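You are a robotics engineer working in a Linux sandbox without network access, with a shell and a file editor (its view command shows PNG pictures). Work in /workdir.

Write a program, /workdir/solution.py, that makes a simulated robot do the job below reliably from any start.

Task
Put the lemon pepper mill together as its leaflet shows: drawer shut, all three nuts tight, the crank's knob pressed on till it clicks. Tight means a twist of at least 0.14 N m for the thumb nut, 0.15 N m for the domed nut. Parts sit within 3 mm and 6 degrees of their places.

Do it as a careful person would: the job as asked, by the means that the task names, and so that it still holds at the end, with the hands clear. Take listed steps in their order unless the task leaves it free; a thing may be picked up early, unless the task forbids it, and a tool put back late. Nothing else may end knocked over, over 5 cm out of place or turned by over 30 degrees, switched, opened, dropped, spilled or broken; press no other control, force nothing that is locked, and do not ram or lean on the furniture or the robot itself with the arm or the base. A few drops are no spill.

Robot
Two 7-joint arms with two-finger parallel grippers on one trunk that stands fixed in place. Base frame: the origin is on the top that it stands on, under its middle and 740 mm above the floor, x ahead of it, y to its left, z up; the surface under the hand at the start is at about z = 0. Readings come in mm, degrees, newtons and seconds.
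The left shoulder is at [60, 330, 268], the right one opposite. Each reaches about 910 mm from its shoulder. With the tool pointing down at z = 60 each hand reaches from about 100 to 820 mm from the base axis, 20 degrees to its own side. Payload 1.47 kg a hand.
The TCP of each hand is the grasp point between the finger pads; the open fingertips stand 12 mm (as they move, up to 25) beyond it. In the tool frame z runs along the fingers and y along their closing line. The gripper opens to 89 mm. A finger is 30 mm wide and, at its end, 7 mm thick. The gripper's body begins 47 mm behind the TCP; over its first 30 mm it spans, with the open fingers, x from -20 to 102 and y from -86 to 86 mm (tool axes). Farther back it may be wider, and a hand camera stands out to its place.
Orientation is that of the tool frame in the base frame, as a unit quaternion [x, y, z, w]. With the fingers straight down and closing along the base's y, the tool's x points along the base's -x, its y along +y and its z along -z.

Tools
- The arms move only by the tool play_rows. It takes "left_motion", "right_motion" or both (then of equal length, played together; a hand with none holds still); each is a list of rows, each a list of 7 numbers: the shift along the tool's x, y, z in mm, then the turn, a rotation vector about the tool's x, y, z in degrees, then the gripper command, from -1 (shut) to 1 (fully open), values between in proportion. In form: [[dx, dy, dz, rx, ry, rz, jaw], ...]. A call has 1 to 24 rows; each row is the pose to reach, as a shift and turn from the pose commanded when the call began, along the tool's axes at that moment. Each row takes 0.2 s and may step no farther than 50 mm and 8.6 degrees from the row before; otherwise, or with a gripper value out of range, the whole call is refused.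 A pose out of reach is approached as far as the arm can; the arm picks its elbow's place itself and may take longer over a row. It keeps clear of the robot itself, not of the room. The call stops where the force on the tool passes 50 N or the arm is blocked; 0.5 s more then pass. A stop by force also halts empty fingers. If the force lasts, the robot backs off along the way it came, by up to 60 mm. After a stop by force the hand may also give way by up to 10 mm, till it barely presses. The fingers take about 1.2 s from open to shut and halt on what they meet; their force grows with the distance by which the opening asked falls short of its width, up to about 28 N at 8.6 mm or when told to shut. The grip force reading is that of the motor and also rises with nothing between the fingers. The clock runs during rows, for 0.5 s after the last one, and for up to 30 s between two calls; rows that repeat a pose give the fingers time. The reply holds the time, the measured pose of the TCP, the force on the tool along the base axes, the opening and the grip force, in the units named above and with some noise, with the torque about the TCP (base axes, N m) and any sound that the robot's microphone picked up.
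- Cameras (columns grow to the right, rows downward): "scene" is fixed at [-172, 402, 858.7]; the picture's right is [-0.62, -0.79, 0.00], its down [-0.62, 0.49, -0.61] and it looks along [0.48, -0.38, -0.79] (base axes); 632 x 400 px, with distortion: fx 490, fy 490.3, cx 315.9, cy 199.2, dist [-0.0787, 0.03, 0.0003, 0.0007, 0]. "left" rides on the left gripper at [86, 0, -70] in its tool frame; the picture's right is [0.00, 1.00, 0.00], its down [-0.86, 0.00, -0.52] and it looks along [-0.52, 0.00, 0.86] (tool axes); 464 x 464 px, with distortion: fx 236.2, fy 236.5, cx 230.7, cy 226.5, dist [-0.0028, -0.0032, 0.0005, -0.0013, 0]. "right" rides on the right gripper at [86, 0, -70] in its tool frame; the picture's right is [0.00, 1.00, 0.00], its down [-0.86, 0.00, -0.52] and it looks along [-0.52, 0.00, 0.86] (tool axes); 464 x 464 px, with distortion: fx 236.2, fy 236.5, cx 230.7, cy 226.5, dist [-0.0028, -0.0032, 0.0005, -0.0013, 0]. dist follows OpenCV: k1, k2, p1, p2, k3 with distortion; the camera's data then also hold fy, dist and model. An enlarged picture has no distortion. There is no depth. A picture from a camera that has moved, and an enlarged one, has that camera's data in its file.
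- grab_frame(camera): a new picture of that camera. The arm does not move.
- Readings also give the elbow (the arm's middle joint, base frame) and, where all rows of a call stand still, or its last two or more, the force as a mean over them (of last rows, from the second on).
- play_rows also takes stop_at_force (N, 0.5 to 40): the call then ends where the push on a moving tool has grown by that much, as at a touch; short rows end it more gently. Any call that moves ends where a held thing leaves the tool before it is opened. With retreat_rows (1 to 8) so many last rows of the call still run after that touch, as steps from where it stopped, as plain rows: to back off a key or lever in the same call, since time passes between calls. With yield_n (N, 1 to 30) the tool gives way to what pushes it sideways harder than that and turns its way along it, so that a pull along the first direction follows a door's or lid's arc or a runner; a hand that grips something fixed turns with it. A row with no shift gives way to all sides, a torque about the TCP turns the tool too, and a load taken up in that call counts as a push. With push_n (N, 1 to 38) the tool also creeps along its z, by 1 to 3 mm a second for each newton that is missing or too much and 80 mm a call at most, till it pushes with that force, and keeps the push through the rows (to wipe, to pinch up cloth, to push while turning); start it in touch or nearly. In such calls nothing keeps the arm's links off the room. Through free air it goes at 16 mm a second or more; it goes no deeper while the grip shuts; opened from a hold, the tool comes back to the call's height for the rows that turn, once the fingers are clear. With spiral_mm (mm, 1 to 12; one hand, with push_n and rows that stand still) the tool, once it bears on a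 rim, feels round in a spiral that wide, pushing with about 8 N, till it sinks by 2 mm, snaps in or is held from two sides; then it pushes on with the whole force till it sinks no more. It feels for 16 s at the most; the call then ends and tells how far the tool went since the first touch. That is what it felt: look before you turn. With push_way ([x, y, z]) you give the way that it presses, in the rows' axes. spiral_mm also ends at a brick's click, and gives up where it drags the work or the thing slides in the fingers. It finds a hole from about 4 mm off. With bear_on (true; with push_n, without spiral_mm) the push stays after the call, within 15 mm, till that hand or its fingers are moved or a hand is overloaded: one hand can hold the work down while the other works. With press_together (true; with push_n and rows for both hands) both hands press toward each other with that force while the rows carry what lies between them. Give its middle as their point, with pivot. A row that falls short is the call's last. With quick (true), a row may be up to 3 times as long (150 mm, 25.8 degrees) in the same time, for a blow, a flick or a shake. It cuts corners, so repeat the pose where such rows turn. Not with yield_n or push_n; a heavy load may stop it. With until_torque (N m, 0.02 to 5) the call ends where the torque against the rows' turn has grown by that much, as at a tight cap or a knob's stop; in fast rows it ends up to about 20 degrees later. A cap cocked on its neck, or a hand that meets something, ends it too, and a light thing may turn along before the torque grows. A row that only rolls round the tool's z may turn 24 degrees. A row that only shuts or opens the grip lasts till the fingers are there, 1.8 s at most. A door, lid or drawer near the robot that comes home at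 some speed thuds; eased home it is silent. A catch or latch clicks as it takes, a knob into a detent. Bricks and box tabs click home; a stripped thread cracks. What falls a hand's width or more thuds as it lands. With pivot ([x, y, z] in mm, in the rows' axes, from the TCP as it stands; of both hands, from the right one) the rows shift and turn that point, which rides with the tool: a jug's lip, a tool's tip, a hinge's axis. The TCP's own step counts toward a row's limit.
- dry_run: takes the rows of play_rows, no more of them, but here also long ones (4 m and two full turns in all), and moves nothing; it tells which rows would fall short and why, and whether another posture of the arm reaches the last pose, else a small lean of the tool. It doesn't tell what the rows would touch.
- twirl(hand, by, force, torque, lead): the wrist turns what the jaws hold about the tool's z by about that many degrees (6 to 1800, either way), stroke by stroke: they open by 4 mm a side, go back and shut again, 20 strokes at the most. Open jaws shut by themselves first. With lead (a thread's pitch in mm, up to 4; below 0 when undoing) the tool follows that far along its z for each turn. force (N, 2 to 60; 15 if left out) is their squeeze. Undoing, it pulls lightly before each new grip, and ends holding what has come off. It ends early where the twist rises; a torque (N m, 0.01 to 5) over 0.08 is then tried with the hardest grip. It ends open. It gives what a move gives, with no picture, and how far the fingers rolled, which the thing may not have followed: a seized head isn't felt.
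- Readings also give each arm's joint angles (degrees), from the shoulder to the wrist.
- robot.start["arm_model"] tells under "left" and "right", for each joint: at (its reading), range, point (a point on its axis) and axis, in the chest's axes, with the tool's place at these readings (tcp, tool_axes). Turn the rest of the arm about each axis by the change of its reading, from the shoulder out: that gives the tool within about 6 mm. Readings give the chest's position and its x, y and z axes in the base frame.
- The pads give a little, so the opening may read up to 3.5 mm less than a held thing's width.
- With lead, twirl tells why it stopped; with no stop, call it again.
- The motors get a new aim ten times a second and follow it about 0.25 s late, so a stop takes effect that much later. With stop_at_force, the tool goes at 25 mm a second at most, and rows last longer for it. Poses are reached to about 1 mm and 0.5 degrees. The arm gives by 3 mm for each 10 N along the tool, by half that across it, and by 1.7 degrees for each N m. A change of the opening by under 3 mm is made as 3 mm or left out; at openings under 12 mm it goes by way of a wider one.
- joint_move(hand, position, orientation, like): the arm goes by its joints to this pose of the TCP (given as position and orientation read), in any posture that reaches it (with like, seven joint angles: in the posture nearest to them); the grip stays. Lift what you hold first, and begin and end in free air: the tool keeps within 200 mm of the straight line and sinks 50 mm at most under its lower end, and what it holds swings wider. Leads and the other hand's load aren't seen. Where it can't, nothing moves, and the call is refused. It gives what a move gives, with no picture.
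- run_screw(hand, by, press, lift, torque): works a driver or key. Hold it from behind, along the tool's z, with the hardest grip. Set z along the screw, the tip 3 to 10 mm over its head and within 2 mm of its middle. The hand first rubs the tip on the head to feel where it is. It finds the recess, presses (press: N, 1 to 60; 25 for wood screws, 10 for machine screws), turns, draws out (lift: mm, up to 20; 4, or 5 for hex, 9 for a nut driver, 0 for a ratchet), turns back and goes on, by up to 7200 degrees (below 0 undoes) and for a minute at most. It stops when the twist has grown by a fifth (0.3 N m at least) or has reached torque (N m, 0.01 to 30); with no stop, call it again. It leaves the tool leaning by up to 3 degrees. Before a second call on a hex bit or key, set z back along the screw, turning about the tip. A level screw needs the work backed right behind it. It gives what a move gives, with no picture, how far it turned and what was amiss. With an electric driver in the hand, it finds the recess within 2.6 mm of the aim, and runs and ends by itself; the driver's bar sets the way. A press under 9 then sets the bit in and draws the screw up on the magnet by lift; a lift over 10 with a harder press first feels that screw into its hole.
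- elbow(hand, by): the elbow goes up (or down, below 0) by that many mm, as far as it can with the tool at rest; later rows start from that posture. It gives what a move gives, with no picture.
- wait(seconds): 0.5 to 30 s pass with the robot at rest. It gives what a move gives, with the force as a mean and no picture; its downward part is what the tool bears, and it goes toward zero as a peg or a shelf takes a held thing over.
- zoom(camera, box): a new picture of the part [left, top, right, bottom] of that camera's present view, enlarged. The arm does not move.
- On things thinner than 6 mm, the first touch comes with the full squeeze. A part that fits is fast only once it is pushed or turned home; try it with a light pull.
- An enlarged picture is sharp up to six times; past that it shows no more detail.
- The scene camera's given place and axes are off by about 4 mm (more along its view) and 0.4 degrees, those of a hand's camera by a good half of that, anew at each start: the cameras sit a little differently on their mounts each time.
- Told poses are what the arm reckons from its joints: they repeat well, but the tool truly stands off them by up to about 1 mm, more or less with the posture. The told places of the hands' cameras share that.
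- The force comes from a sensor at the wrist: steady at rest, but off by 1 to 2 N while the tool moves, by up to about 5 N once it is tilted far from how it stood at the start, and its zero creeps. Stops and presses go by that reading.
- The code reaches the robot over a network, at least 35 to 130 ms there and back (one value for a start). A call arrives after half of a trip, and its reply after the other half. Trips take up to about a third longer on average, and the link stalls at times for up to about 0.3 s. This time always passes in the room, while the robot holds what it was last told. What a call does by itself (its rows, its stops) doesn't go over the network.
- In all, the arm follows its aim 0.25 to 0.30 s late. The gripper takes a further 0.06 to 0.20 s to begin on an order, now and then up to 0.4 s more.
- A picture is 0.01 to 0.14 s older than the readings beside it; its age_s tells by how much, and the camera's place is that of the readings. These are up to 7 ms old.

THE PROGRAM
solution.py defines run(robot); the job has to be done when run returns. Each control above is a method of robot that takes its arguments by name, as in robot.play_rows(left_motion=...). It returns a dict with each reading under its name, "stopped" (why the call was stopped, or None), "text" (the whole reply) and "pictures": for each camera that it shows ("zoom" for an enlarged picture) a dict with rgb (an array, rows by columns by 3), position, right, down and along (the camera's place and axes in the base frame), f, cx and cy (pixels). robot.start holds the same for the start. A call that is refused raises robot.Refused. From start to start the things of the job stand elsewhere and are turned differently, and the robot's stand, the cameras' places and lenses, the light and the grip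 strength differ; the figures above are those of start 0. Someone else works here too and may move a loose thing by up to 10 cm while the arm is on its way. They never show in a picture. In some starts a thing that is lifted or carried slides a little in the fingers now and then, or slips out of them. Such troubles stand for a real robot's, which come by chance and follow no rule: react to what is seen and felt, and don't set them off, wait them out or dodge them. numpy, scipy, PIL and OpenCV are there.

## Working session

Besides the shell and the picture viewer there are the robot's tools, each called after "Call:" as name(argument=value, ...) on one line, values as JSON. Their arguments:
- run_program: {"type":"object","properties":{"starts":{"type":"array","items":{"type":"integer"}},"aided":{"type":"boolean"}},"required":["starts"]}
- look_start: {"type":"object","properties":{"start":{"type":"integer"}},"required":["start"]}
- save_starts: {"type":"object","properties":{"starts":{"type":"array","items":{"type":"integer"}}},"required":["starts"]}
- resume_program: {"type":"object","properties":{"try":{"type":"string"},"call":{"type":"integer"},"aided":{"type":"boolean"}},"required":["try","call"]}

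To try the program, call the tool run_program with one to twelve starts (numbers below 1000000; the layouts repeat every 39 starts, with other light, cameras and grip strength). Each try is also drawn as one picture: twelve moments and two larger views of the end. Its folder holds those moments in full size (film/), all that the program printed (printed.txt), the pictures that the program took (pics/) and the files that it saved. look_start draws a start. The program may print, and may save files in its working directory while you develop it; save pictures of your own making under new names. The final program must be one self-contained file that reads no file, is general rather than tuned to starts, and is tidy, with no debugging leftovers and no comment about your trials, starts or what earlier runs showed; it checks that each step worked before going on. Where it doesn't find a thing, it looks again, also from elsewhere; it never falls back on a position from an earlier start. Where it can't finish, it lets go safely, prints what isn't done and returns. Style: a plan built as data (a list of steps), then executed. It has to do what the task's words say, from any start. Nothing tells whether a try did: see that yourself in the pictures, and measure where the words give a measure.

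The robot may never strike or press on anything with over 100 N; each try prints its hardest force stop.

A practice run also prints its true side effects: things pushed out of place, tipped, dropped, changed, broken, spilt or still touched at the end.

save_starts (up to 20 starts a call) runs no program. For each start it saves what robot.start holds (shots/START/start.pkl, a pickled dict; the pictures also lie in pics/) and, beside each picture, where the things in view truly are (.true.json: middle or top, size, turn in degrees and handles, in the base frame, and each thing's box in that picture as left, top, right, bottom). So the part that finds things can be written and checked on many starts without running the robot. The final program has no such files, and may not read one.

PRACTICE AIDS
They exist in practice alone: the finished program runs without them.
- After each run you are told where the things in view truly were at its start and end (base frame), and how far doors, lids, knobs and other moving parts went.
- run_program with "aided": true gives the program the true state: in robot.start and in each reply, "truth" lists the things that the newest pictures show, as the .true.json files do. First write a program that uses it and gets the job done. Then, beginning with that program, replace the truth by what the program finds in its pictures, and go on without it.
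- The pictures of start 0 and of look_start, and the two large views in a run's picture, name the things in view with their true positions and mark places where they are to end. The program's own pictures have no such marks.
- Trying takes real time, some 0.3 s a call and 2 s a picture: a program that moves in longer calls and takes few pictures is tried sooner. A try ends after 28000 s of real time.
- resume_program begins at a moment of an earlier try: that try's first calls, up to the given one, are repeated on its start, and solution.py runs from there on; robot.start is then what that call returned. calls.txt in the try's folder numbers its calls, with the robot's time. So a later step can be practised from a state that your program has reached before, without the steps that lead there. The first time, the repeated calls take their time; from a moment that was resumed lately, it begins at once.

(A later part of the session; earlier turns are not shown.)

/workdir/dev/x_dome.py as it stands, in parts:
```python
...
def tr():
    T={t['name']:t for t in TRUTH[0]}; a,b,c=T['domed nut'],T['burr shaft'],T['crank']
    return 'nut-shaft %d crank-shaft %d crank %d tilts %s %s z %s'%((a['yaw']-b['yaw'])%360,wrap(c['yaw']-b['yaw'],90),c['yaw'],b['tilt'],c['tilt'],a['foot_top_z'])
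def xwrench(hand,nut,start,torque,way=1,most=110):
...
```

```bash
cd /workdir && cat src/50_hand.py src/60_bench.py | tail -c +29001; cat src/95_dev.py src/96_truth.py
```

```text
turns False if none can be used."""
        for _ in range(4):
            choice = self.go_to_best(self.ways_to_take(part.pose, offers, self.obstacles(part)))
            if choice is None:
                return False
            _, hand, _, grasp = choice
            log('take', part.name, hand.side, grasp.hold.at, 'lean %.0f' % grasp.tool.dip, 'cost %.1f' % choice[0])  # DEV
            hand.open_to(grasp.hold.width + grasp.hold.spare)
            if self.measure(part) < 4:
                break
        hand.move(part.pose @ grasp.above)
        if hand.feel((part.pose @ grasp.tool).raised(1.5), 5):
            raise Surprise(f"the fingers met something on their way to the {part.name}")
        hand.settle(part.pose @ grasp.tool, 0.6)
        hand.open_to(0)
        if not -6 < hand.opening - grasp.hold.width < 2 or hand.opening < 1:
            raise Surprise(f"the fingers did not close on the {part.name} as they should")
        self.measure(part, 2.5)
        hand.load, hand.hold, hand.held = part, grasp.hold, hand.pose.inverse() @ part.pose
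        width = hand.opening
        hand.move(hand.aim @ flat(z=-15), stride=10)
        if hand.opening < width - 2:
            raise Trouble(f"the {part.name} has slipped in the fingers")
        return True

    def let_go(self):
        hand, part, hold = self.hand, self.hand.load, self.hand.hold
        hand.open_to(hold.width + min(hold.spare, 12))
        hand.load = None
        hand.move(hand.pose @ flat(z=hold.tips - part.kind.height - 16), stride=10)

    def put_down(self, pose):
        """Set the part in the hand on the table. Returns False if the arm cannot bring it there."""
        hand, part = self.hand, self.hand.load
        tool = pose @ hand.held.inverse()
        if not self.travel(tool.raised(20), tool):
            return False
        if not hand.feel(tool.raised(4), 4, 3) and not hand.feel(tool.raised(-5), 4, 1):
            raise Trouble(f"there is no table under the {part.name}")
        part.pose = pose
        self.let_go()
        self.measure(part)
        return True

    def free_places(self, part, useful):
        """Poses on the table to which the hand can bring the part that it holds, the best first."""
        hand, discs, here = self.hand, self.obstacles(part), self.hand.pose @ self.hand.held
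        taken = cells_near(discs, 0) | cells_near(np.insert(self.kept_free, 2, 8, axis=1), 0) | ~self.on_table
        room = cv2.distanceTransform((~taken).astype(np.uint8), cv2.DIST_L2, 3) * CELL
        spots = GRID[50:200:5, 50:-50:5].reshape(-1, 2)
        places = []
        for turn in range(0, 360, 30):
            points = spots[:, None] + flat(yaw=here.yaw + turn).carry(part.kind.contour())[:, :2]
            free = room[tuple(np.round((points - GRID[0, 0]) / CELL).astype(int).T)].min(0)
            cost = 900 / np.clip(free, 1, 70) + np.linalg.norm(spots - here.at[:2], axis=1) / 40 + abs(wrap(turn)) / 60
            places += [(c, *spot, here.yaw + turn) for c, spot in zip(cost[free > 12], spots[free > 12])]
        fingers = gripper_points(hand.hold.width + hand.hold.spare)
        for _, x, y, yaw in sorted(places):
            pose = flat(x, y, 0, yaw)
            tool = pose @ hand.held.inverse()
            if hand.strain_at(tool) < 1.5 and gap(tool.carry(fingers), discs) > 8 and useful(pose):
                yield pose

    def put_aside(self, useful=lambda pose: True):
        part = self.hand.load
        if not any(self.put_down(pose) for pose, _ in zip(self.free_places(part, useful), range(20))):
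            raise Trouble(f"there is no free place for the {part.name}")

    def any_grasp(self, kind):
        return list(product(self.hands, grasps_of(kind)))

    def take_anyhow(self, part, offers):
        """Pick a part up; if others are in the way, put those aside first."""
        if self.take(part, offers):
            return
        others = [other for other in self.loose_parts() if other is not part]
        for other in sorted(others, key=lambda other: length(other.pose.at - part.pose.at))[:3]:
            if self.ways_to_take(part.pose, offers, self.obstacles(part, other)) and self.take(other, self.any_grasp(other.kind)):
                self.put_aside(lambda pose: length(pose.at - part.pose.at) > 150)
                if self.take(part, offers):
                    return
        raise Trouble(f"no hand can get at the {part.name}")

    def recover(self):
        """After some trouble: free the hand, and look the table over if there is doubt about it."""
        hand = self.hand
        hand.rest()
        hand.aim = hand.pose
        if hand.load and hand.opening > max(1, hand.hold.width - 7):
            self.put_aside()
        else:
            self.in_doubt, hand.load = self.in_doubt or bool(hand.load), None
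            hand.open_to(hand.opening + 10)
            hand.move(hand.aim @ flat(z=-30), stride=10)
        if self.in_doubt and not self.helper:
            self.take_stock()


import pickle, sys
np.set_printoptions(precision=2, suppress=True, linewidth=200)
COUNT = [0, 0]; LAST = [None]
def caller():
    f = sys._getframe(2); names = []
    while f and f.f_code.co_name != 'run' and len(names) < 7:
        names.append(f.f_code.co_name); f = f.f_back
    return [n for n in names if n not in ('note', 'play', 'picture', 'look_at', '<lambda>', '<listcomp>')]
def trace(h):
    ex = [l for l in h.text.split('\n') if not l.startswith(('left_', 'right_', 'chest')) and 'joints allow' not in l]
    with open('trace.txt', 'a') as f:
        print(ex[0], h.side[0], '<'.join(caller()[:4]), h.pose.at, 'yaw %.1f' % h.pose.yaw, 'F', h.force, 'T', h.torque, 'w', h.opening, 'j', h.joints.round().astype(int), ' | '.join(ex[1:]), file=f)
def keep(h, reply, told):
    COUNT[0] += 1; LAST[0] = reply.get('truth')
    name = 'v%03d_%s' % (COUNT[0], caller()[0] if caller() else 'x')
    with open('trace.txt', 'a') as f: print('PIC', name, file=f)
    pickle.dump(dict(shot=reply['pictures']['zoom'], told=(told.at, told.axes), err=h.mount_error, truth=reply.get('truth'), tool=(h.pose.at, h.pose.axes), opening=h.opening, side=h.side), open(name + '.pkl', 'wb'))
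def log(*a):
    with open('trace.txt', 'a') as f: print('##', *a, file=f)
def ps(p): return '%s yaw %.1f tilt %.1f' % (p.at, p.yaw, np.degrees(np.arccos(min(1, abs(p.axes[2, 2])))))
FOUND = []


KINDS = {'mill box': BOX, 'mill drawer': DRAWER, 'ring burr': RING, 'burr shaft': SHAFT, 'copper hopper': HOPPER, 'setting collar': COLLAR, 'crank': CRANK, 'thumb nut': THUMB_NUT, 'domed nut': DOMED_NUT, 'crank knob': KNOB}
def true_pose(t):
    p = flat(t['centre'][0], t['centre'][1], t['foot_top_z'][0], t['yaw'])
    if t['name'] == 'mill drawer': p = p @ flat(0, -29)
    if t['name'] == 'crank': p = p @ flat(-35, 0)
    return p
def note_fit(view, part, edges, pose, quality):
    T = [t for t in (LAST[0] or []) if KINDS.get(t['name']) is part.kind]; s = ''
    if T:
        t = min(T, key=lambda t: length(true_pose(t).at - pose.at)); p = true_pose(t)
        s = 'TRUE-est %s dyaw %.1f tilt %s' % (p.at - pose.at, wrap(p.yaw - pose.yaw, part.kind.symmetry) if part.kind.symmetry else 0, t['tilt'])
    log('fit', part.name, ps(pose), 'q %.2f n %d' % (quality, len(edges)), 'moved', pose.at - part.pose.at, '%.1f' % wrap(pose.yaw - part.pose.yaw), s)
    pickle.dump(pose.carry(edges), open('e%03d.pkl' % COUNT[0], 'wb'))
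def resumed(robot): return robot.start['t'] > 0
def pp(p): return None if p is None else (p.at, p.axes)
def up(p): return None if p is None else Pose(*p)
def dev_step(bench, number, step):
    import time
    bench.hands[0].rest()
    t = bench.hands[0].text.split('\n')[0]
    log('STEP', number, step.what, t, 'cpu %.0f' % time.process_time())
    H = bench.hands
    pickle.dump(dict(number=number, parts=[(pp(p.pose), p.fitted) for p in bench.parts], hands=[(h.mount_error, h.table_tone, h.jaw, h.model, h.lens) for h in H],
                     hand=H.index(bench.hand) if bench.hand else None, helper=H.index(bench.helper) if bench.helper else None,
                     rest={k: getattr(bench, k) for k in ('clutter', 'on_table', 'kept_free', 'surveys')}), open('state%02d.pkl' % number, 'wb'))
    return number >= STOP_AT
STOP_AT = 99
def dev_start(robot):
    if not resumed(robot): return 0
    d = pickle.load(open('/workdir/dev/resume.pkl', 'rb'))
    robot.start['arm_model'] = {s: h[3] for s, h in zip(SURVEY, d['hands'])}; robot.start['pictures'] = {s: h[4] for s, h in zip(SURVEY, d['hands'])}
    return d['number']
def dev_restore(bench, first):
    if not first: return
    d = pickle.load(open('/workdir/dev/resume.pkl', 'rb'))
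    for part, (p, f) in zip(bench.parts, d['parts']): part.pose, part.fitted = up(p), f
    for h, v in zip(bench.hands, d['hands']): h.mount_error, h.table_tone, h.jaw = v[:3]
    bench.hand = None if d['hand'] is None else bench.hands[d['hand']]; bench.helper = None if d['helper'] is None else bench.hands[d['helper']]
    for k, v in d['rest'].items(): setattr(bench, k, v)
```

```bash
cd /workdir; grep '^## x\|TROUB' runs/035*/trace.txt | sed -E 's/  +/ /g; s/## x //; s/nut-shaft/n/; s/crank-shaft/cs/;' | head -150; cat runs/035*/printed.txt
```

```text
choices 14
stroke n 297 cs -12 crank -15 tilts 0 0 z [143.0, 163.0]
stroke n 167 cs -12 crank -15 tilts 0 0 z [143.0, 162.0]
stroke n 37 cs -12 crank -15 tilts 0 0 z [142.0, 162.0]
stroke n 266 cs -12 crank -15 tilts 0 0 z [142.0, 162.0]
stroke n 136 cs -12 crank -15 tilts 0 0 z [142.0, 161.0]
stroke n 6 cs -12 crank -15 tilts 0 0 z [141.0, 161.0]
stroke n 243 cs -12 crank -15 tilts 0 0 z [141.0, 161.0]
stroke n 108 cs -12 crank -15 tilts 0 0 z [141.0, 160.0]
stroke n 332 cs -12 crank -15 tilts 0 0 z [140.0, 160.0]
stroke n 198 cs -12 crank -15 tilts 0 0 z [140.0, 160.0]
stroke n 62 cs -12 crank -15 tilts 0 0 z [139.0, 159.0]
stroke n 288 cs -12 crank -15 tilts 0 0 z [139.0, 159.0]
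stroke n 152 cs -12 crank -15 tilts 0 0 z [139.0, 158.0]
stroke n 17 cs -12 crank -15 tilts 0 0 z [138.0, 158.0]
stroke n 243 cs -12 crank -15 tilts 0 0 z [138.0, 158.0]
stroke n 108 cs -12 crank -15 tilts 0 0 z [138.0, 157.0]
stroke n 76 cs -19 crank -15 tilts 0 0 z [138.0, 157.0]
grip n 76 cs -19 crank -15 tilts 0 0 z [138.0, 157.0]
4 0.13 0.12 23.9 [0.5 0.1 0. ] n 75 cs -19 crank -15 tilts 0 0 z [138.0, 157.0]
8 0.06 0.05 23.7 [-0.1 -0.1 0. ] n 75 cs -19 crank -15 tilts 0 0 z [138.0, 157.0]
12 0.03 0.01 23.2 [-0.2 -0.2 0. ] n 75 cs -19 crank -15 tilts 0 0 z [138.0, 157.0]
16 -0.05 -0.06 22.8 [ 0. -0.1 0.1] n 76 cs -19 crank -15 tilts 0 0 z [138.0, 157.0]
20 0.13 0.12 22.3 [0.3 0.6 0.1] n 75 cs -19 crank -15 tilts 0 0 z [138.0, 157.0]
24 0.18 0.15 22.3 [-0.1 0. 0.2] n 73 cs -18 crank -15 tilts 0 0 z [138.0, 157.0]
28 0.19 0.15 22.3 [-0.4 0.5 0.4] n 69 cs -18 crank -15 tilts 0 0 z [137.0, 157.0]
32 0.20 0.20 22.1 [-0.2 0.3 0.1] n 67 cs -16 crank -15 tilts 0 0 z [137.0, 157.0]
36 0.18 0.16 22.1 [0.2 0.2 0.3] n 67 cs -12 crank -15 tilts 0 0 z [137.0, 157.0]
40 0.15 0.15 22.1 [ 0. -0.3 0.3] n 67 cs -8 crank -15 tilts 0 0 z [137.0, 157.0]
44 0.12 0.10 22.1 [0. 0.1 0.3] n 67 cs -4 crank -15 tilts 0 0 z [137.0, 157.0]
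48 0.10 0.09 22.1 [-0.1 0. 0.3] n 67 cs 0 crank -15 tilts 0 0 z [137.0, 157.0]
52 0.14 0.13 22.1 [ 0.2 -0.2 0.2] n 67 cs 4 crank -15 tilts 0 0 z [137.0, 157.0]
56 0.18 0.17 22.1 [ 0.1 -0.6 0.4] n 67 cs 8 crank -15 tilts 0 0 z [137.0, 157.0]
60 0.16 0.12 22.1 [0. 0.1 0.4] n 67 cs 12 crank -15 tilts 0 0 z [137.0, 157.0]
64 0.19 0.18 22.1 [0. 0.1 0.4] n 67 cs 16 crank -15 tilts 0 0 z [137.0, 157.0]
68 0.17 0.15 22.1 [ 0.2 -0.1 0.3] n 67 cs 20 crank -15 tilts 0 0 z [137.0, 157.0]
72 0.14 0.15 22.1 [ 0.1 -0.1 0.1] n 67 cs 24 crank -15 tilts 0 0 z [138.0, 157.0]
76 0.12 0.11 22.1 [0. 0.4 0.3] n 67 cs 28 crank -15 tilts 0 0 z [137.0, 157.0]
80 0.10 0.09 22.1 [-0.1 0.3 0.2] n 67 cs 32 crank -15 tilts 0 0 z [137.0, 157.0]
84 0.15 0.09 22.1 [-0.2 -0.3 0.3] n 67 cs 36 crank -15 tilts 0 0 z [137.0, 157.0]
88 0.19 0.17 22.1 [ 0. -0.1 0. ] n 67 cs 40 crank -15 tilts 0 0 z [137.0, 157.0]
92 0.20 0.18 22.1 [-0.4 0.3 0.3] n 67 cs 44 crank -15 tilts 0 0 z [137.0, 157.0]
96 0.17 0.13 22.1 [0. 0. 0.2] n 67 cs -42 crank -15 tilts 0 0 z [137.0, 157.0]
100 0.16 0.14 22.1 [-0.3 0.1 0.4] n 67 cs -38 crank -15 tilts 0 0 z [137.0, 157.0]
104 0.13 0.12 22.1 [-0.3 0.1 0.5] n 67 cs -34 crank -15 tilts 0 0 z [137.0, 157.0]
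108 0.12 0.10 22.1 [ 0. -0.1 0.4] n 67 cs -30 crank -15 tilts 0 0 z [137.0, 157.0]
grip n 67 cs -30 crank -15 tilts 0 0 z [137.0, 157.0]
4 0.10 0.09 23.9 [ 0.9 -1.6 0.2] n 67 cs -27 crank -15 tilts 0 0 z [137.0, 157.0]
8 0.08 0.08 23.7 [0.8 0.6 0. ] n 67 cs -27 crank -15 tilts 0 0 z [137.0, 157.0]
12 0.04 0.03 23.2 [ 0.3 -0.1 0.3] n 67 cs -27 crank -15 tilts 0 0 z [137.0, 157.0]
16 -0.05 -0.06 22.8 [ 0.1 -0.2 0.2] n 67 cs -27 crank -15 tilts 0 0 z [137.0, 157.0]
20 0.11 0.12 22.3 [ 0.1 -0.1 0.2] n 67 cs -27 crank -15 tilts 0 0 z [137.0, 157.0]
24 0.15 0.13 22.3 [ 0.4 -0.4 0.3] n 67 cs -23 crank -15 tilts 0 0 z [137.0, 157.0]
28 0.19 0.20 22.3 [ 0.4 -0.3 0.3] n 67 cs -20 crank -15 tilts 0 0 z [137.0, 157.0]
32 0.20 0.20 22.3 [ 0.3 -0.4 0.4] n 67 cs -16 crank -15 tilts 0 0 z [137.0, 157.0]
36 0.17 0.14 22.3 [-0.2 -0.3 0.3] n 67 cs -12 crank -15 tilts 0 0 z [137.0, 157.0]
40 0.15 0.10 22.3 [0. 0. 0.4] n 67 cs -8 crank -15 tilts 0 0 z [137.0, 157.0]
44 0.13 0.08 22.3 [ 0.1 -0.1 0.1] n 67 cs -4 crank -15 tilts 0 0 z [137.0, 157.0]
48 0.10 0.08 22.3 [ 0.3 -0.3 0.3] n 67 cs 0 crank -15 tilts 0 0 z [137.0, 157.0]
52 0.13 0.13 22.1 [0. 0.2 0.5] n 67 cs 4 crank -15 tilts 0 0 z [138.0, 157.0]
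56 0.18 0.14 22.1 [ 0.1 -0.5 0.6] n 67 cs 8 crank -15 tilts 0 0 z [137.0, 157.0]
60 0.18 0.17 22.1 [0.1 0. 0.4] n 67 cs 12 crank -15 tilts 0 0 z [137.0, 157.0]
64 0.19 0.13 22.1 [ 0.2 -0.4 0.6] n 67 cs 16 crank -15 tilts 0 0 z [137.0, 157.0]
68 0.17 0.14 22.1 [-0.1 -0.3 0.4] n 67 cs 20 crank -15 tilts 0 0 z [137.0, 157.0]
72 0.14 0.10 22.1 [-0.5 1.6 0.1] n 67 cs 24 crank -15 tilts 0 0 z [137.0, 157.0]
76 0.11 0.10 22.1 [0.3 0.4 0.2] n 67 cs 28 crank -15 tilts 0 0 z [137.0, 157.0]
80 0.11 0.10 22.1 [0.4 0.1 0.4] n 68 cs 33 crank -15 tilts 0 0 z [137.0, 157.0]
84 0.16 0.15 22.1 [ 0.2 -0.7 0.4] n 67 cs 36 crank -15 tilts 0 0 z [137.0, 157.0]
88 0.20 0.19 22.1 [ 0. -0.4 0.2] n 67 cs 40 crank -15 tilts 0 0 z [137.0, 157.0]
92 0.20 0.17 22.1 [0. 0.1 0.2] n 67 cs 44 crank -15 tilts 0 0 z [138.0, 157.0]
96 0.18 0.11 22.1 [ 0.3 -0.3 0.2] n 67 cs -42 crank -15 tilts 0 0 z [137.0, 157.0]
100 0.15 0.15 22.1 [ 0.4 -0.1 0.7] n 67 cs -38 crank -15 tilts 0 0 z [138.0, 157.0]
104 0.13 0.12 22.1 [ 0.4 -0.1 0.5] n 67 cs -34 crank -15 tilts 0 0 z [137.0, 157.0]
108 0.10 0.07 22.1 [ 0.2 -0.1 0.5] n 67 cs -30 crank -15 tilts 0 0 z [137.0, 157.0]
grip n 67 cs -30 crank -15 tilts 0 0 z [137.0, 157.0]
4 -0.13 -0.13 23.9 [ 0.2 0.1 -0.2] n 67 cs -30 crank -15 tilts 0 0 z [138.0, 157.0]
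8 -0.10 -0.08 23.7 [ 0. 0. -0.2] n 67 cs -30 crank -15 tilts 0 0 z [138.0, 157.0]
12 -0.04 -0.03 23.2 [ 0. -0.1 -0.1] n 67 cs -30 crank -15 tilts 0 0 z [138.0, 157.0]
16 0.01 0.01 22.8 [ 0.3 -0.1 -0.3] n 67 cs -30 crank -15 tilts 0 0 z [138.0, 157.0]
20 -0.01 -0.00 22.3 [-0.9 1.8 -0.7] n 67 cs -30 crank -15 tilts 0 0 z [138.0, 157.0]
24 -0.18 -0.15 22.3 [ 0.9 0.7 -0.5] n 67 cs -32 crank -15 tilts 0 0 z [138.0, 157.0]
28 -0.17 -0.16 22.1 [-0.1 0.2 0.4] n 67 cs -36 crank -15 tilts 0 0 z [137.0, 157.0]
32 -0.15 -0.14 22.1 [ 0.1 0.4 -0.3] n 67 cs -40 crank -15 tilts 1 0 z [138.0, 158.0]
36 -0.10 -0.10 22.1 [0.5 0.1 0. ] n 67 cs -44 crank -15 tilts 0 0 z [138.0, 158.0]
40 -0.10 -0.07 22.1 [ 0.3 0.3 -0.4] n 67 cs 42 crank -15 tilts 0 0 z [138.0, 158.0]
44 -0.12 -0.09 22.1 [0.5 0.2 0.3] n 67 cs 38 crank -15 tilts 1 0 z [137.0, 157.0]
48 -0.17 -0.16 22.1 [ 0.1 0. -0.1] n 67 cs 34 crank -15 tilts 1 0 z [138.0, 158.0]
52 -0.20 -0.18 22.1 [ 0. -0.2 -0.3] n 69 cs 32 crank -15 tilts 1 0 z [138.0, 158.0]
56 -0.19 -0.14 22.1 [ 0.1 0.1 -0.1] n 71 cs 30 crank -15 tilts 1 0 z [138.0, 158.0]
60 -0.18 -0.13 22.1 [-0.1 -0.5 0.2] n 75 cs 30 crank -15 tilts 1 0 z [138.0, 158.0]
64 -0.15 -0.13 22.1 [-0.5 -0.1 0.4] n 79 cs 30 crank -15 tilts 1 0 z [137.0, 157.0]
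68 -0.12 -0.10 22.1 [ 0.2 0.3 -0.2] n 83 cs 30 crank -15 tilts 1 0 z [138.0, 158.0]
```

View /workdir/runs/035_start37/film.png

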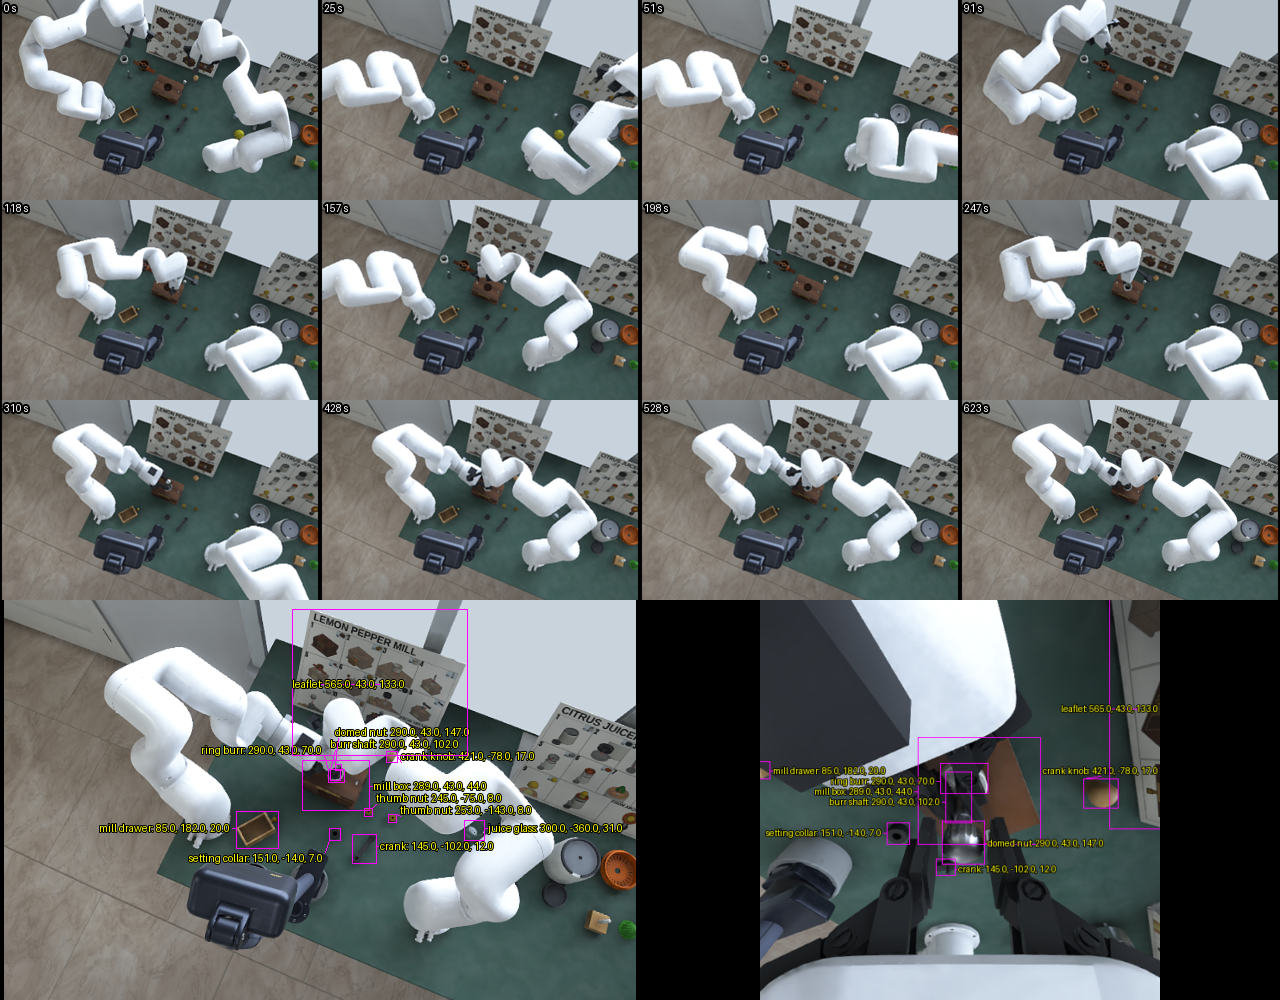

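```bash
cd /workdir && ls runs | tail; for r in 033 034; do echo == $r; grep '^## x\|TROUB' runs/$r*/trace.txt | sed -E 's/  +/ /g; s/## x //; s/nut-shaft/n/; s/crank-shaft/cs/; s/ \[[^]]*\] n/ n/; s/\.0([],])/\1/g' | head -75; done
```

```text
030_start75
030_start77
031_start37
032_start37
032_start45
032_start47
032_start62
033_start37
034_start37
035_start37
== 033
stroke n 8 cs 0 crank -168 tilts 0 6 z [143, 163]
stroke n 334 cs 0 crank 101 tilts 0 6 z [143, 163]
stroke n 203 cs 0 crank 97 tilts 0 6 z [143, 163]
stroke n 67 cs 0 crank 97 tilts 0 6 z [143, 162]
stroke n 294 cs 0 crank 96 tilts 0 6 z [142, 162]
stroke n 160 cs 0 crank 96 tilts 0 6 z [142, 161]
stroke n 30 cs 0 crank 96 tilts 0 6 z [141, 161]
stroke n 260 cs 0 crank 96 tilts 0 6 z [141, 161]
stroke n 130 cs 0 crank 96 tilts 0 6 z [141, 160]
stroke n 1 cs 0 crank 96 tilts 0 6 z [140, 160]
stroke n 231 cs 0 crank 96 tilts 0 6 z [140, 160]
stroke n 102 cs 0 crank 96 tilts 0 6 z [140, 159]
stroke n 338 cs 0 crank 96 tilts 0 5 z [139, 159]
stroke n 205 cs 1 crank 96 tilts 0 4 z [139, 159]
stroke n 72 cs 1 crank 96 tilts 0 4 z [138, 158]
stroke n 295 cs 1 crank 97 tilts 1 4 z [138, 158]
stroke n 160 cs 1 crank 97 tilts 2 4 z [138, 158]
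stroke n 100 cs 1 crank 96 tilts 2 3 z [138, 158]
grip n 100 cs 1 crank 97 tilts 2 3 z [137, 158]
4 -0.01 -0.01 22.8 n 100 cs 1 crank 97 tilts 2 3 z [137, 158]
8 0.03 0.01 22.3 n 101 cs 2 crank 97 tilts 2 3 z [137, 158]
12 0.03 0.01 22.3 n 96 cs 2 crank 97 tilts 2 3 z [137, 158]
16 0.07 0.04 22.3 n 94 cs 3 crank 97 tilts 2 3 z [137, 158]
20 0.16 0.16 22.3 n 91 cs 3 crank 96 tilts 2 2 z [137, 158]
24 0.24 0.23 22.1 n 88 cs 2 crank 95 tilts 2 2 z [137, 158]
grip n 91 cs 1 crank 97 tilts 2 3 z [137, 158]
4 0.13 0.12 23.9 n 89 cs 1 crank 96 tilts 2 3 z [137, 158]
8 0.09 0.07 23.7 n 90 cs 2 crank 97 tilts 2 3 z [137, 158]
12 0.03 0.02 23.2 n 90 cs 1 crank 97 tilts 2 3 z [137, 158]
16 0.04 0.02 22.3 n 93 cs 2 crank 97 tilts 2 3 z [137, 158]
20 0.15 0.15 22.3 n 90 cs 2 crank 96 tilts 2 3 z [137, 158]
24 0.24 0.25 22.3 n 88 cs 2 crank 96 tilts 2 2 z [137, 158]
grip n 90 cs 0 crank 97 tilts 2 3 z [137, 158]
4 0.13 0.11 23.9 n 88 cs 0 crank 96 tilts 2 3 z [137, 158]
8 0.09 0.10 23.7 n 88 cs 0 crank 96 tilts 2 3 z [137, 158]
12 0.03 0.02 23.2 n 90 cs 1 crank 97 tilts 2 3 z [137, 158]
16 0.05 0.04 22.3 n 92 cs 1 crank 97 tilts 2 3 z [137, 158]
20 0.15 0.16 22.3 n 89 cs 2 crank 97 tilts 2 3 z [137, 158]
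24 0.26 0.25 22.3 n 87 cs 1 crank 96 tilts 2 2 z [137, 158]
grip n 89 cs -1 crank 97 tilts 2 3 z [137, 158]
4 0.11 0.09 23.9 n 88 cs 0 crank 96 tilts 2 3 z [137, 158]
8 0.08 0.08 23.7 n 88 cs 1 crank 97 tilts 2 3 z [137, 158]
12 0.02 0.01 23.2 n 89 cs 0 crank 97 tilts 2 3 z [137, 158]
16 0.03 0.02 22.3 n 90 cs 0 crank 97 tilts 2 3 z [137, 158]
20 0.14 0.15 22.3 n 88 cs 1 crank 97 tilts 3 3 z [137, 158]
24 0.25 0.23 22.1 n 87 cs 1 crank 96 tilts 3 2 z [137, 158]
28 0.05 0.04 22.3 n 83 cs 3 crank 98 tilts 2 3 z [137, 158]
32 0.06 0.04 22.3 n 79 cs 3 crank 98 tilts 2 3 z [137, 158]
36 0.07 0.04 22.3 n 76 cs 4 crank 98 tilts 2 3 z [137, 158]
40 0.08 0.04 22.3 n 72 cs 4 crank 98 tilts 2 3 z [137, 158]
44 0.07 0.04 22.3 n 68 cs 4 crank 98 tilts 2 3 z [137, 158]
48 0.07 0.04 22.3 n 65 cs 5 crank 98 tilts 2 3 z [137, 158]
52 0.07 0.05 22.3 n 61 cs 5 crank 98 tilts 2 2 z [137, 158]
56 0.09 0.05 22.3 n 57 cs 4 crank 97 tilts 2 2 z [137, 158]
60 0.07 0.05 22.3 n 54 cs 6 crank 98 tilts 2 3 z [137, 158]
64 0.12 0.11 22.3 n 50 cs 5 crank 97 tilts 2 2 z [137, 158]
68 0.24 0.23 22.3 n 46 cs 4 crank 96 tilts 2 2 z [137, 158]
72 0.38 0.37 22.3 n 44 cs 2 crank 94 tilts 1 2 z [137, 158]
grip n 47 cs 2 crank 97 tilts 2 3 z [137, 158]
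4 0.10 0.09 23.9 n 45 cs 2 crank 96 tilts 2 2 z [137, 158]
8 0.09 0.09 23.7 n 44 cs 1 crank 96 tilts 2 2 z [137, 158]
12 0.01 0.00 22.8 n 46 cs 1 crank 97 tilts 2 3 z [137, 158]
16 0.04 0.02 22.3 n 47 cs 2 crank 97 tilts 2 3 z [137, 158]
20 0.16 0.14 22.3 n 45 cs 2 crank 96 tilts 2 2 z [137, 158]
24 0.29 0.24 22.3 n 44 cs 2 crank 95 tilts 2 2 z [137, 158]
28 0.04 0.02 22.3 n 38 cs 4 crank 98 tilts 2 3 z [137, 158]
32 0.05 0.02 22.3 n 34 cs 3 crank 97 tilts 2 3 z [137, 158]
36 0.09 0.05 22.3 n 32 cs 5 crank 97 tilts 2 2 z [137, 158]
40 0.10 0.05 22.3 n 28 cs 5 crank 97 tilts 2 2 z [137, 158]
44 0.04 0.04 22.3 n 26 cs 6 crank 97 tilts 2 2 z [137, 158]
48 0.09 0.06 22.3 n 22 cs 6 crank 97 tilts 2 2 z [137, 158]
52 0.10 0.07 22.3 n 19 cs 7 crank 97 tilts 2 2 z [137, 158]
56 0.11 0.08 22.3 n 15 cs 7 crank 97 tilts 2 2 z [137, 158]
60 0.08 0.06 22.3 n 11 cs 7 crank 97 tilts 2 2 z [137, 158]
64 0.10 0.09 22.3 n 7 cs 7 crank 97 tilts 2 2 z [137, 158]
== 034
grip yaw 131
4 -0.01 0.02 21.2 [-0.2 0.4 0.4] yaw 131
8 0.07 0.04 20.7 [-0.4 1.2 0.9] yaw 131
12 -0.20 0.00 20.5 [ 0. -0.3 0. ] yaw 131
16 -0.24 -0.15 20.5 [-3. -0.8 0.7] yaw 134
20 -0.14 -0.05 20.5 [ 0.9 -0.6 -0.2] yaw 138
24 -0.16 -0.02 20.5 [ 0.6 -0.6 0. ] yaw 142
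28 -0.09 -0.08 20.5 [-0.8 0.5 0. ] yaw 146
32 -0.07 0.00 20.5 [ 0.4 -0.2 -0.2] yaw 150
36 -0.05 -0.03 20.5 [-0.1 0.2 0.2] yaw 154
40 -0.03 -0.01 20.5 [ 0. 0.3 -0.2] yaw 158
44 -0.03 -0.01 20.5 [0.1 0.1 0.1] yaw 162
48 -0.03 -0.03 20.5 [-0.1 0.4 0. ] yaw 166
52 -0.04 -0.01 20.5 [ 0. 0.6 -0.2] yaw 170
56 -0.01 -0.03 20.5 [-0.6 0.7 0.1] yaw 174
60 -0.03 0.00 20.5 [-0.1 0.6 0.1] yaw 178
64 -0.01 0.00 20.5 [-0.3 0.7 -0.2] yaw -178
68 -0.02 -0.01 20.5 [-0.4 0.4 -0.2] yaw -174
grip yaw -170
4 0.01 0.00 20.5 [-0.2 0.4 0.1] yaw -174
8 0.00 0.00 20.5 [-0.1 0.3 -0.1] yaw -178
12 0.02 0.00 20.5 [-0.1 0.6 0.2] yaw 178
16 0.00 0.00 20.5 [-0.2 0.3 -0.1] yaw 174
20 0.02 0.01 20.5 [-0.1 0.2 0. ] yaw 170
24 0.04 0.02 20.5 [-2.8 -0.4 0.9] yaw 166
28 0.04 0.03 20.5 [-0.1 0.4 -0.2] yaw 162
32 0.05 0.02 20.5 [-0.4 0.5 0. ] yaw 158
36 0.06 0.03 20.5 [-0.3 0.5 0. ] yaw 154
40 0.08 0.05 20.5 [-3. -1. 0.7] yaw 150
44 0.13 0.03 20.5 [-0.1 1.4 0.8] yaw 146
48 0.13 0.07 20.5 [-0.2 0.2 0. ] yaw 142
52 0.21 0.09 20.5 [0. 0.3 0. ] yaw 139
56 0.26 0.17 20.5 [-0.2 0.3 -0.2] yaw 136
60 0.32 0.16 20.5 [-0.4 0.7 0.5] yaw 132
64 0.35 0.23 20.7 [-0.2 0.4 -0.2] yaw 129
stroke n 20 cs 0 crank 175 tilts 0 6 z [143, 163]
stroke n 336 cs 0 crank 85 tilts 0 6 z [143, 163]
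stroke n 214 cs 0 crank 72 tilts 0 6 z [143, 163]
stroke n 78 cs 0 crank 73 tilts 0 6 z [143, 162]
stroke n 304 cs 0 crank 72 tilts 0 6 z [142, 162]
stroke n 174 cs 0 crank 72 tilts 0 6 z [142, 161]
stroke n 44 cs 0 crank 72 tilts 0 6 z [141, 161]
stroke n 275 cs 0 crank 72 tilts 0 6 z [141, 161]
stroke n 145 cs 0 crank 72 tilts 0 6 z [141, 160]
stroke n 16 cs 0 crank 72 tilts 0 6 z [140, 160]
stroke n 246 cs 0 crank 72 tilts 0 6 z [140, 160]
stroke n 123 cs 0 crank 72 tilts 0 6 z [140, 159]
stroke n 348 cs 1 crank 72 tilts 0 5 z [139, 159]
stroke n 214 cs 2 crank 72 tilts 0 4 z [139, 159]
stroke n 81 cs 3 crank 72 tilts 0 3 z [139, 158]
stroke n 304 cs 2 crank 72 tilts 0 2 z [138, 158]
stroke n 173 cs 5 crank 72 tilts 0 1 z [138, 157]
stroke n 40 cs 6 crank 72 tilts 0 0 z [137, 157]
stroke n 13 cs 6 crank 76 tilts 0 0 z [137, 157]
grip n 13 cs 6 crank 76 tilts 0 0 z [137, 157]
4 0.00 0.00 23.9 n 13 cs 7 crank 73 tilts 0 0 z [137, 157]
8 0.09 0.07 23.7 n 13 cs 7 crank 71 tilts 0 0 z [138, 157]
12 0.04 0.00 23.2 n 13 cs 7 crank 72 tilts 1 1 z [138, 158]
16 0.00 0.01 22.3 n 13 cs 7 crank 77 tilts 2 2 z [137, 158]
20 0.00 -0.01 22.3 n 13 cs 7 crank 73 tilts 2 2 z [138, 158]
24 0.16 0.03 22.3 n 9 cs 6 crank 72 tilts 2 2 z [137, 158]
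28 0.07 0.07 22.3 n 6 cs 7 crank 72 tilts 2 2 z [137, 158]
32 0.06 0.04 22.3 n 2 cs 7 crank 72 tilts 2 2 z [137, 158]
36 0.08 0.06 22.3 n 358 cs 7 crank 72 tilts 2 2 z [138, 158]
40 0.06 0.04 22.3 n 354 cs 7 crank 72 tilts 1 1 z [137, 158]
44 0.07 0.05 22.3 n 350 cs 7 crank 72 tilts 1 2 z [138, 158]
48 0.07 0.04 22.3 n 346 cs 7 crank 72 tilts 2 2 z [138, 158]
52 0.20 0.16 22.1 n 345 cs 8 crank 71 tilts 1 1 z [138, 158]
56 0.20 0.15 22.1 n 341 cs 9 crank 72 tilts 1 1 z [138, 158]
60 0.20 0.13 22.1 n 338 cs 8 crank 71 tilts 1 1 z [137, 158]
64 0.21 0.14 22.1 n 334 cs 8 crank 71 tilts 1 1 z [137, 157]
68 0.24 0.15 22.1 n 331 cs 9 crank 71 tilts 1 1 z [137, 158]
72 0.07 0.05 22.1 n 323 cs 7 crank 72 tilts 1 1 z [138, 158]
76 0.09 0.07 22.1 n 319 cs 7 crank 72 tilts 1 1 z [137, 158]
80 0.08 0.07 22.1 n 316 cs 7 crank 72 tilts 1 1 z [138, 158]
```

```bash
cd /workdir && for r in 034; do echo == $r; grep '^## x\|TROUB' runs/$r*/trace.txt | sed -E 's/  +/ /g; s/## x //; s/nut-shaft/n/; s/crank-shaft/cs/; s/ \[[^]]*\] n/ n/; s/\.0([],])/\1/g; s/crank/c/; s/tilts/t/' | tail -n +76 | paste - - ; done; grep -n "SHAFT = " -A14 src/20_parts.py; grep -n "^CRANK = \|^COLLAR = \|^DOMED_NUT = " -A9 src/20_parts.py
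```

```text
== 034
84 0.08 0.06 22.1 n 311 cs 7 c 72 t 1 1 z [138, 158]	88 0.09 0.07 22.1 n 308 cs 7 c 72 t 1 1 z [138, 158]
92 0.09 0.06 22.1 n 304 cs 7 c 72 t 1 1 z [137, 158]	96 0.09 0.06 22.1 n 299 cs 7 c 72 t 1 1 z [137, 158]
100 0.09 0.07 22.1 n 296 cs 7 c 72 t 1 1 z [138, 158]	104 0.14 0.08 22.1 n 292 cs 8 c 72 t 1 1 z [138, 158]
108 0.27 0.19 22.3 n 292 cs 10 c 71 t 1 1 z [137, 158]	grip n 292 cs 10 c 72 t 1 1 z [137, 157]
4 0.05 0.04 23.7 n 292 cs 9 c 71 t 0 0 z [137, 157]	8 -0.01 -0.01 23.2 n 292 cs 10 c 72 t 1 1 z [137, 158]
12 0.00 0.00 22.3 n 293 cs 11 c 75 t 2 2 z [137, 158]	16 0.12 0.13 22.3 n 292 cs 10 c 71 t 2 2 z [137, 158]
20 0.26 0.18 22.1 n 291 cs 11 c 71 t 2 2 z [137, 158]	24 0.11 0.06 22.3 n 282 cs 7 c 72 t 2 2 z [137, 158]
28 0.11 0.08 22.3 n 278 cs 7 c 72 t 2 2 z [137, 158]	32 0.12 0.05 22.3 n 274 cs 7 c 72 t 2 2 z [137, 158]
36 0.12 0.08 22.3 n 270 cs 7 c 72 t 2 2 z [137, 158]	40 0.07 0.04 22.3 n 266 cs 7 c 72 t 2 2 z [137, 158]
44 0.12 0.08 22.3 n 263 cs 8 c 72 t 2 2 z [137, 157]	48 0.13 0.08 22.3 n 258 cs 7 c 72 t 2 2 z [137, 157]
52 0.13 0.07 22.3 n 255 cs 8 c 72 t 1 1 z [137, 157]	56 0.13 0.08 22.3 n 251 cs 8 c 72 t 1 1 z [137, 157]
60 0.12 0.09 22.3 n 246 cs 7 c 72 t 1 1 z [137, 157]	64 0.14 0.09 22.3 n 242 cs 7 c 72 t 2 2 z [137, 157]
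68 0.13 0.07 22.3 n 239 cs 7 c 71 t 1 1 z [137, 157]	72 0.12 0.07 22.3 n 235 cs 7 c 71 t 1 1 z [137, 157]
76 0.24 0.23 22.3 n 232 cs 7 c 70 t 1 1 z [137, 157]	80 0.40 0.39 22.8 n 232 cs 7 c 69 t 0 0 z [137, 157]
past n 239 cs 14 c 2 t 0 0 z [137, 157]	grip n 239 cs 14 c 2 t 1 1 z [137, 157]
4 0.00 -0.01 23.7 n 239 cs 14 c 6 t 0 0 z [137, 157]	8 0.00 0.00 23.7 n 239 cs 14 c 10 t 0 0 z [137, 157]
12 0.01 0.01 23.7 n 239 cs 14 c 14 t 1 1 z [137, 157]	16 0.01 0.00 23.7 n 239 cs 14 c 18 t 0 0 z [137, 157]
20 0.00 0.00 23.7 n 239 cs 14 c 22 t 1 1 z [137, 157]	24 0.01 0.01 23.7 n 238 cs 13 c 26 t 1 1 z [137, 157]
28 0.00 0.00 23.7 n 239 cs 14 c 30 t 1 1 z [137, 157]	32 0.00 0.00 23.7 n 238 cs 13 c 34 t 0 0 z [137, 157]
36 -0.26 -0.26 23.7 n 234 cs 8 c 36 t 1 1 z [137, 157]	40 -0.22 -0.21 23.9 n 232 cs 7 c 36 t 1 1 z [137, 157]
44 -0.19 -0.18 23.9 n 232 cs 7 c 36 t 1 1 z [137, 157]	48 -0.14 -0.14 23.9 n 233 cs 7 c 35 t 1 1 z [137, 157]
52 -0.09 -0.08 23.7 n 233 cs 7 c 35 t 1 1 z [137, 157]	56 -0.03 -0.03 23.2 n 232 cs 7 c 35 t 1 1 z [137, 157]
60 0.02 0.02 22.3 n 237 cs 12 c 30 t 0 0 z [137, 157]	64 0.01 0.00 22.3 n 238 cs 13 c 34 t 0 0 z [137, 157]
68 -0.27 -0.25 22.1 n 233 cs 7 c 36 t 1 1 z [137, 157]	72 -0.40 -0.40 22.8 n 233 cs 7 c 37 t 1 1 z [137, 157]
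76 -0.36 -0.34 23.2 n 233 cs 7 c 37 t 1 1 z [137, 157]	80 -0.32 -0.31 23.7 n 233 cs 7 c 37 t 1 1 z [137, 157]
84 -0.27 -0.27 23.7 n 233 cs 7 c 37 t 1 1 z [137, 157]	88 -0.21 -0.20 23.9 n 232 cs 7 c 37 t 1 1 z [137, 157]
92 -0.17 -0.17 23.9 n 232 cs 7 c 37 t 1 1 z [137, 157]	96 -0.12 -0.10 23.7 n 232 cs 7 c 36 t 1 1 z [137, 157]
100 0.02 0.01 23.7 n 237 cs 10 c 35 t 2 2 z [137, 158]	104 -0.03 0.01 23.7 n 241 cs 11 c 35 t 2 2 z [137, 158]
108 0.01 0.02 23.2 n 242 cs 10 c 35 t 2 2 z [137, 158]	112 0.01 0.01 22.1 n 243 cs 11 c 30 t 2 2 z [137, 158]
116 0.01 0.01 22.1 n 244 cs 12 c 34 t 2 2 z [137, 158]	120 -0.06 0.01 22.1 n 245 cs 10 c 35 t 2 2 z [137, 158]
124 -0.09 -0.03 22.1 n 246 cs 7 c 35 t 2 2 z [137, 158]	past n 252 cs 13 c 95 t 0 0 z [137, 157]
grip n 252 cs 13 c 95 t 0 0 z [137, 157]	4 0.01 0.00 23.2 n 252 cs 13 c 91 t 0 0 z [137, 157]
8 0.01 0.00 23.2 n 252 cs 13 c 87 t 0 0 z [137, 157]	12 0.01 0.00 23.2 n 252 cs 13 c 83 t 0 0 z [137, 157]
16 0.01 0.00 23.2 n 252 cs 14 c 80 t 0 0 z [137, 157]	20 0.00 0.01 23.2 n 252 cs 14 c 76 t 0 0 z [137, 157]
24 0.01 0.10 23.2 n 248 cs 9 c 71 t 0 0 z [137, 157]	28 0.14 0.08 23.2 n 243 cs 8 c 71 t 0 0 z [137, 157]
32 0.14 0.09 23.2 n 238 cs 7 c 71 t 0 0 z [137, 157]	36 0.12 0.08 23.2 n 234 cs 7 c 71 t 0 0 z [137, 157]
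40 0.28 0.29 23.2 n 232 cs 8 c 70 t 0 0 z [137, 157]	grip n 235 cs 10 c 72 t 0 0 z [137, 157]
4 0.24 0.24 23.9 n 232 cs 8 c 70 t 0 0 z [137, 157]	
154:SHAFT = Kind(
155-    "burr shaft", (0.2, 0.17, 0.06),
156-    joined(circle(0, 0, 92.6, 2, 24), rectangle(-4, 4, -4, 4, 80, 8), circle(0, 0, 70, 5.5, 16)),
157-    [(0, 0, 15, 22), (0, 0, 8, 93)],
158-    Hold((0, 0), (0, 90, 180, 270), 8, 71.5), (Hold((0, 0), ANY_YAW, 12, 40, 20),), 90, shaft_outline)
159-HOPPER = Kind(
160-    "hopper", (-0.1, 0.68, -0.31),
161-    joined(circle(0, 0, 36, 29.55), circle(0, 0, 36, 26.35), circle(0, 0, 36, 11.1, 16), circle(0, 0, 36, 6.4, 16),
162-           mirrored(joined(mirrored(line((42, 11, 4), (72, 11, 4), 10), 1), line((73, -10, 4), (73, 10, 4), 6),
163-                           circle(62, 0, 4, 3.8, 10)), 0)),
164-    [(0, 0, 30, 36)] + [(x, 0, 14, 4) for x in (-64, -50, -36, 36, 50, 64)],
165-    Hold((0, 0), (0, 180, 30, 150, 210, 330), 59, 21), (Hold((0, 0), ANY_YAW, 59, 16),), 180)
166-THUMB_NUT = Kind(
167-    "thumb nut", (0.0, 0.44, -0.76), joined(circle(0, 0, 16, 10.03), circle(0, 0, 16, 3.3, 20)), [(0, 0, 11, 16)],
168-    Hold((0, 0), ANY_YAW, 22, 6), (Hold((0, 0), ANY_YAW, 22, 2),))
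169:COLLAR = Kind(
170-    "setting collar", (-0.43, 0.21, 0.11), joined(circle(0, 0, 14, 14.05), circle(0, 0, 14, 6.5, 28)), [(0, 0, 15, 14)],
171-    Hold((0, 0), ANY_YAW, 30, 3))
172:CRANK = Kind(
173-    "crank", (-0.25, 0.22, 0.12),
174-    joined(circle(0, 0, 12, 12, 30, (40, 320)), rectangle(-4.4, 4.4, -4.4, 4.4, 12, 6),
175-           mirrored(line((14, 6.9, 8.2), (62, 6.9, 8.2)), 1), circle(72, 0, 9, 10, 24, (-130, 130))),
176-    [(0, 0, 12, 12), (18, 0, 9, 9), (30, 0, 9, 9), (42, 0, 9, 9), (54, 0, 9, 9), (72, 0, 10, 23)],
177-    Hold((30, 0), (0, 180), 14, 2), (Hold((42, 0), (0, 180), 14, 2),), 360)
178:DOMED_NUT = Kind(
179-    "domed nut", (0.5, 0.22, 0.1), joined(circle(0, 0, 17, 9), circle(0, 0, 20, 3, 20)), [(0, 0, 12, 20)],
180-    Hold((0, 0), ANY_YAW, 24, 3),
181-    aspect=partial(turned_outline, [(8.5, 0), (11.45, 3.4), (11.55, 15), (9.5, 17.3), (5, 19.3)]))
182-KNOB = Kind(
183-    "crank knob", (0.35, 0.44, -0.26), joined(circle(0, 0, 27, 14), circle(0, 0, 34, 5, 20)), [(0, 0, 15, 34)],
184-    Hold((0, 0), ANY_YAW, 30, 10),
185-    aspect=partial(turned_outline, [(11, 0), (11, 4), (9.5, 7.2), (13.8, 14.6), (15, 20.3), (15, 27.2), (12, 32.2), (5, 34.4)]))
```

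Call:
resume_program(try="032_start37", call=717, aided=true)

```text
start 37: the program ran to its end; ended at 1305 s after 186 calls; force stops 0; side effects: none; picture: runs/036_start37/film.png
truly, at the start (base frame, mm): mill box middle [289.0, 43.0, 44.0], turned -92.0 degrees; mill drawer middle [85.0, 182.0, 20.0], turned 53.0 degrees; ring burr middle [371.0, 348.0, 14.0], turned -160.0 degrees; burr shaft middle [289.0, 277.0, 46.0], turned 37.0 degrees; copper hopper middle [378.0, 224.0, 18.0], turned 83.0 degrees; setting collar middle [151.0, -14.0, 7.0], turned 61.0 degrees; crank middle [145.0, -102.0, 12.0], turned -15.0 degrees; thumb nut middle [253.0, -143.0, 8.0], turned 49.0 degrees; thumb nut middle [245.0, -75.0, 8.0], turned 145.0 degrees; domed nut middle [375.0, -27.0, 10.0], turned 98.0 degrees; crank knob middle [421.0, -78.0, 17.0], turned -57.0 degrees; leaflet middle [565.0, 43.0, 133.0], turned -90.0 degrees; juice glass middle [300.0, -360.0, 31.0], turned -90.0 degrees
truly, at the end (base frame, mm): mill box middle [287.0, 44.0, 44.0], turned -92.0 degrees; mill drawer middle [269.0, 46.0, 28.0], turned -92.0 degrees; ring burr middle [287.0, 44.0, 70.0], turned -125.0 degrees; burr shaft middle [287.0, 44.0, 102.0], turned 147.0 degrees; copper hopper middle [288.0, 44.0, 92.0], turned 87.0 degrees; setting collar middle [287.0, 44.0, 117.0], turned 59.0 degrees; crank middle [299.0, 77.0, 137.0], turned 71.0 degrees; thumb nut middle [285.0, -18.0, 86.0], turned 3.0 degrees; thumb nut middle [290.0, 106.0, 86.0], turned 131.0 degrees; domed nut middle [287.0, 44.0, 147.0], turned -6.0 degrees; crank knob middle [421.0, -78.0, 17.0], turned -57.0 degrees; leaflet middle [565.0, 43.0, 133.0], turned -90.0 degrees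; juice glass middle [300.0, -360.0, 31.0], turned -90.0 degrees
```

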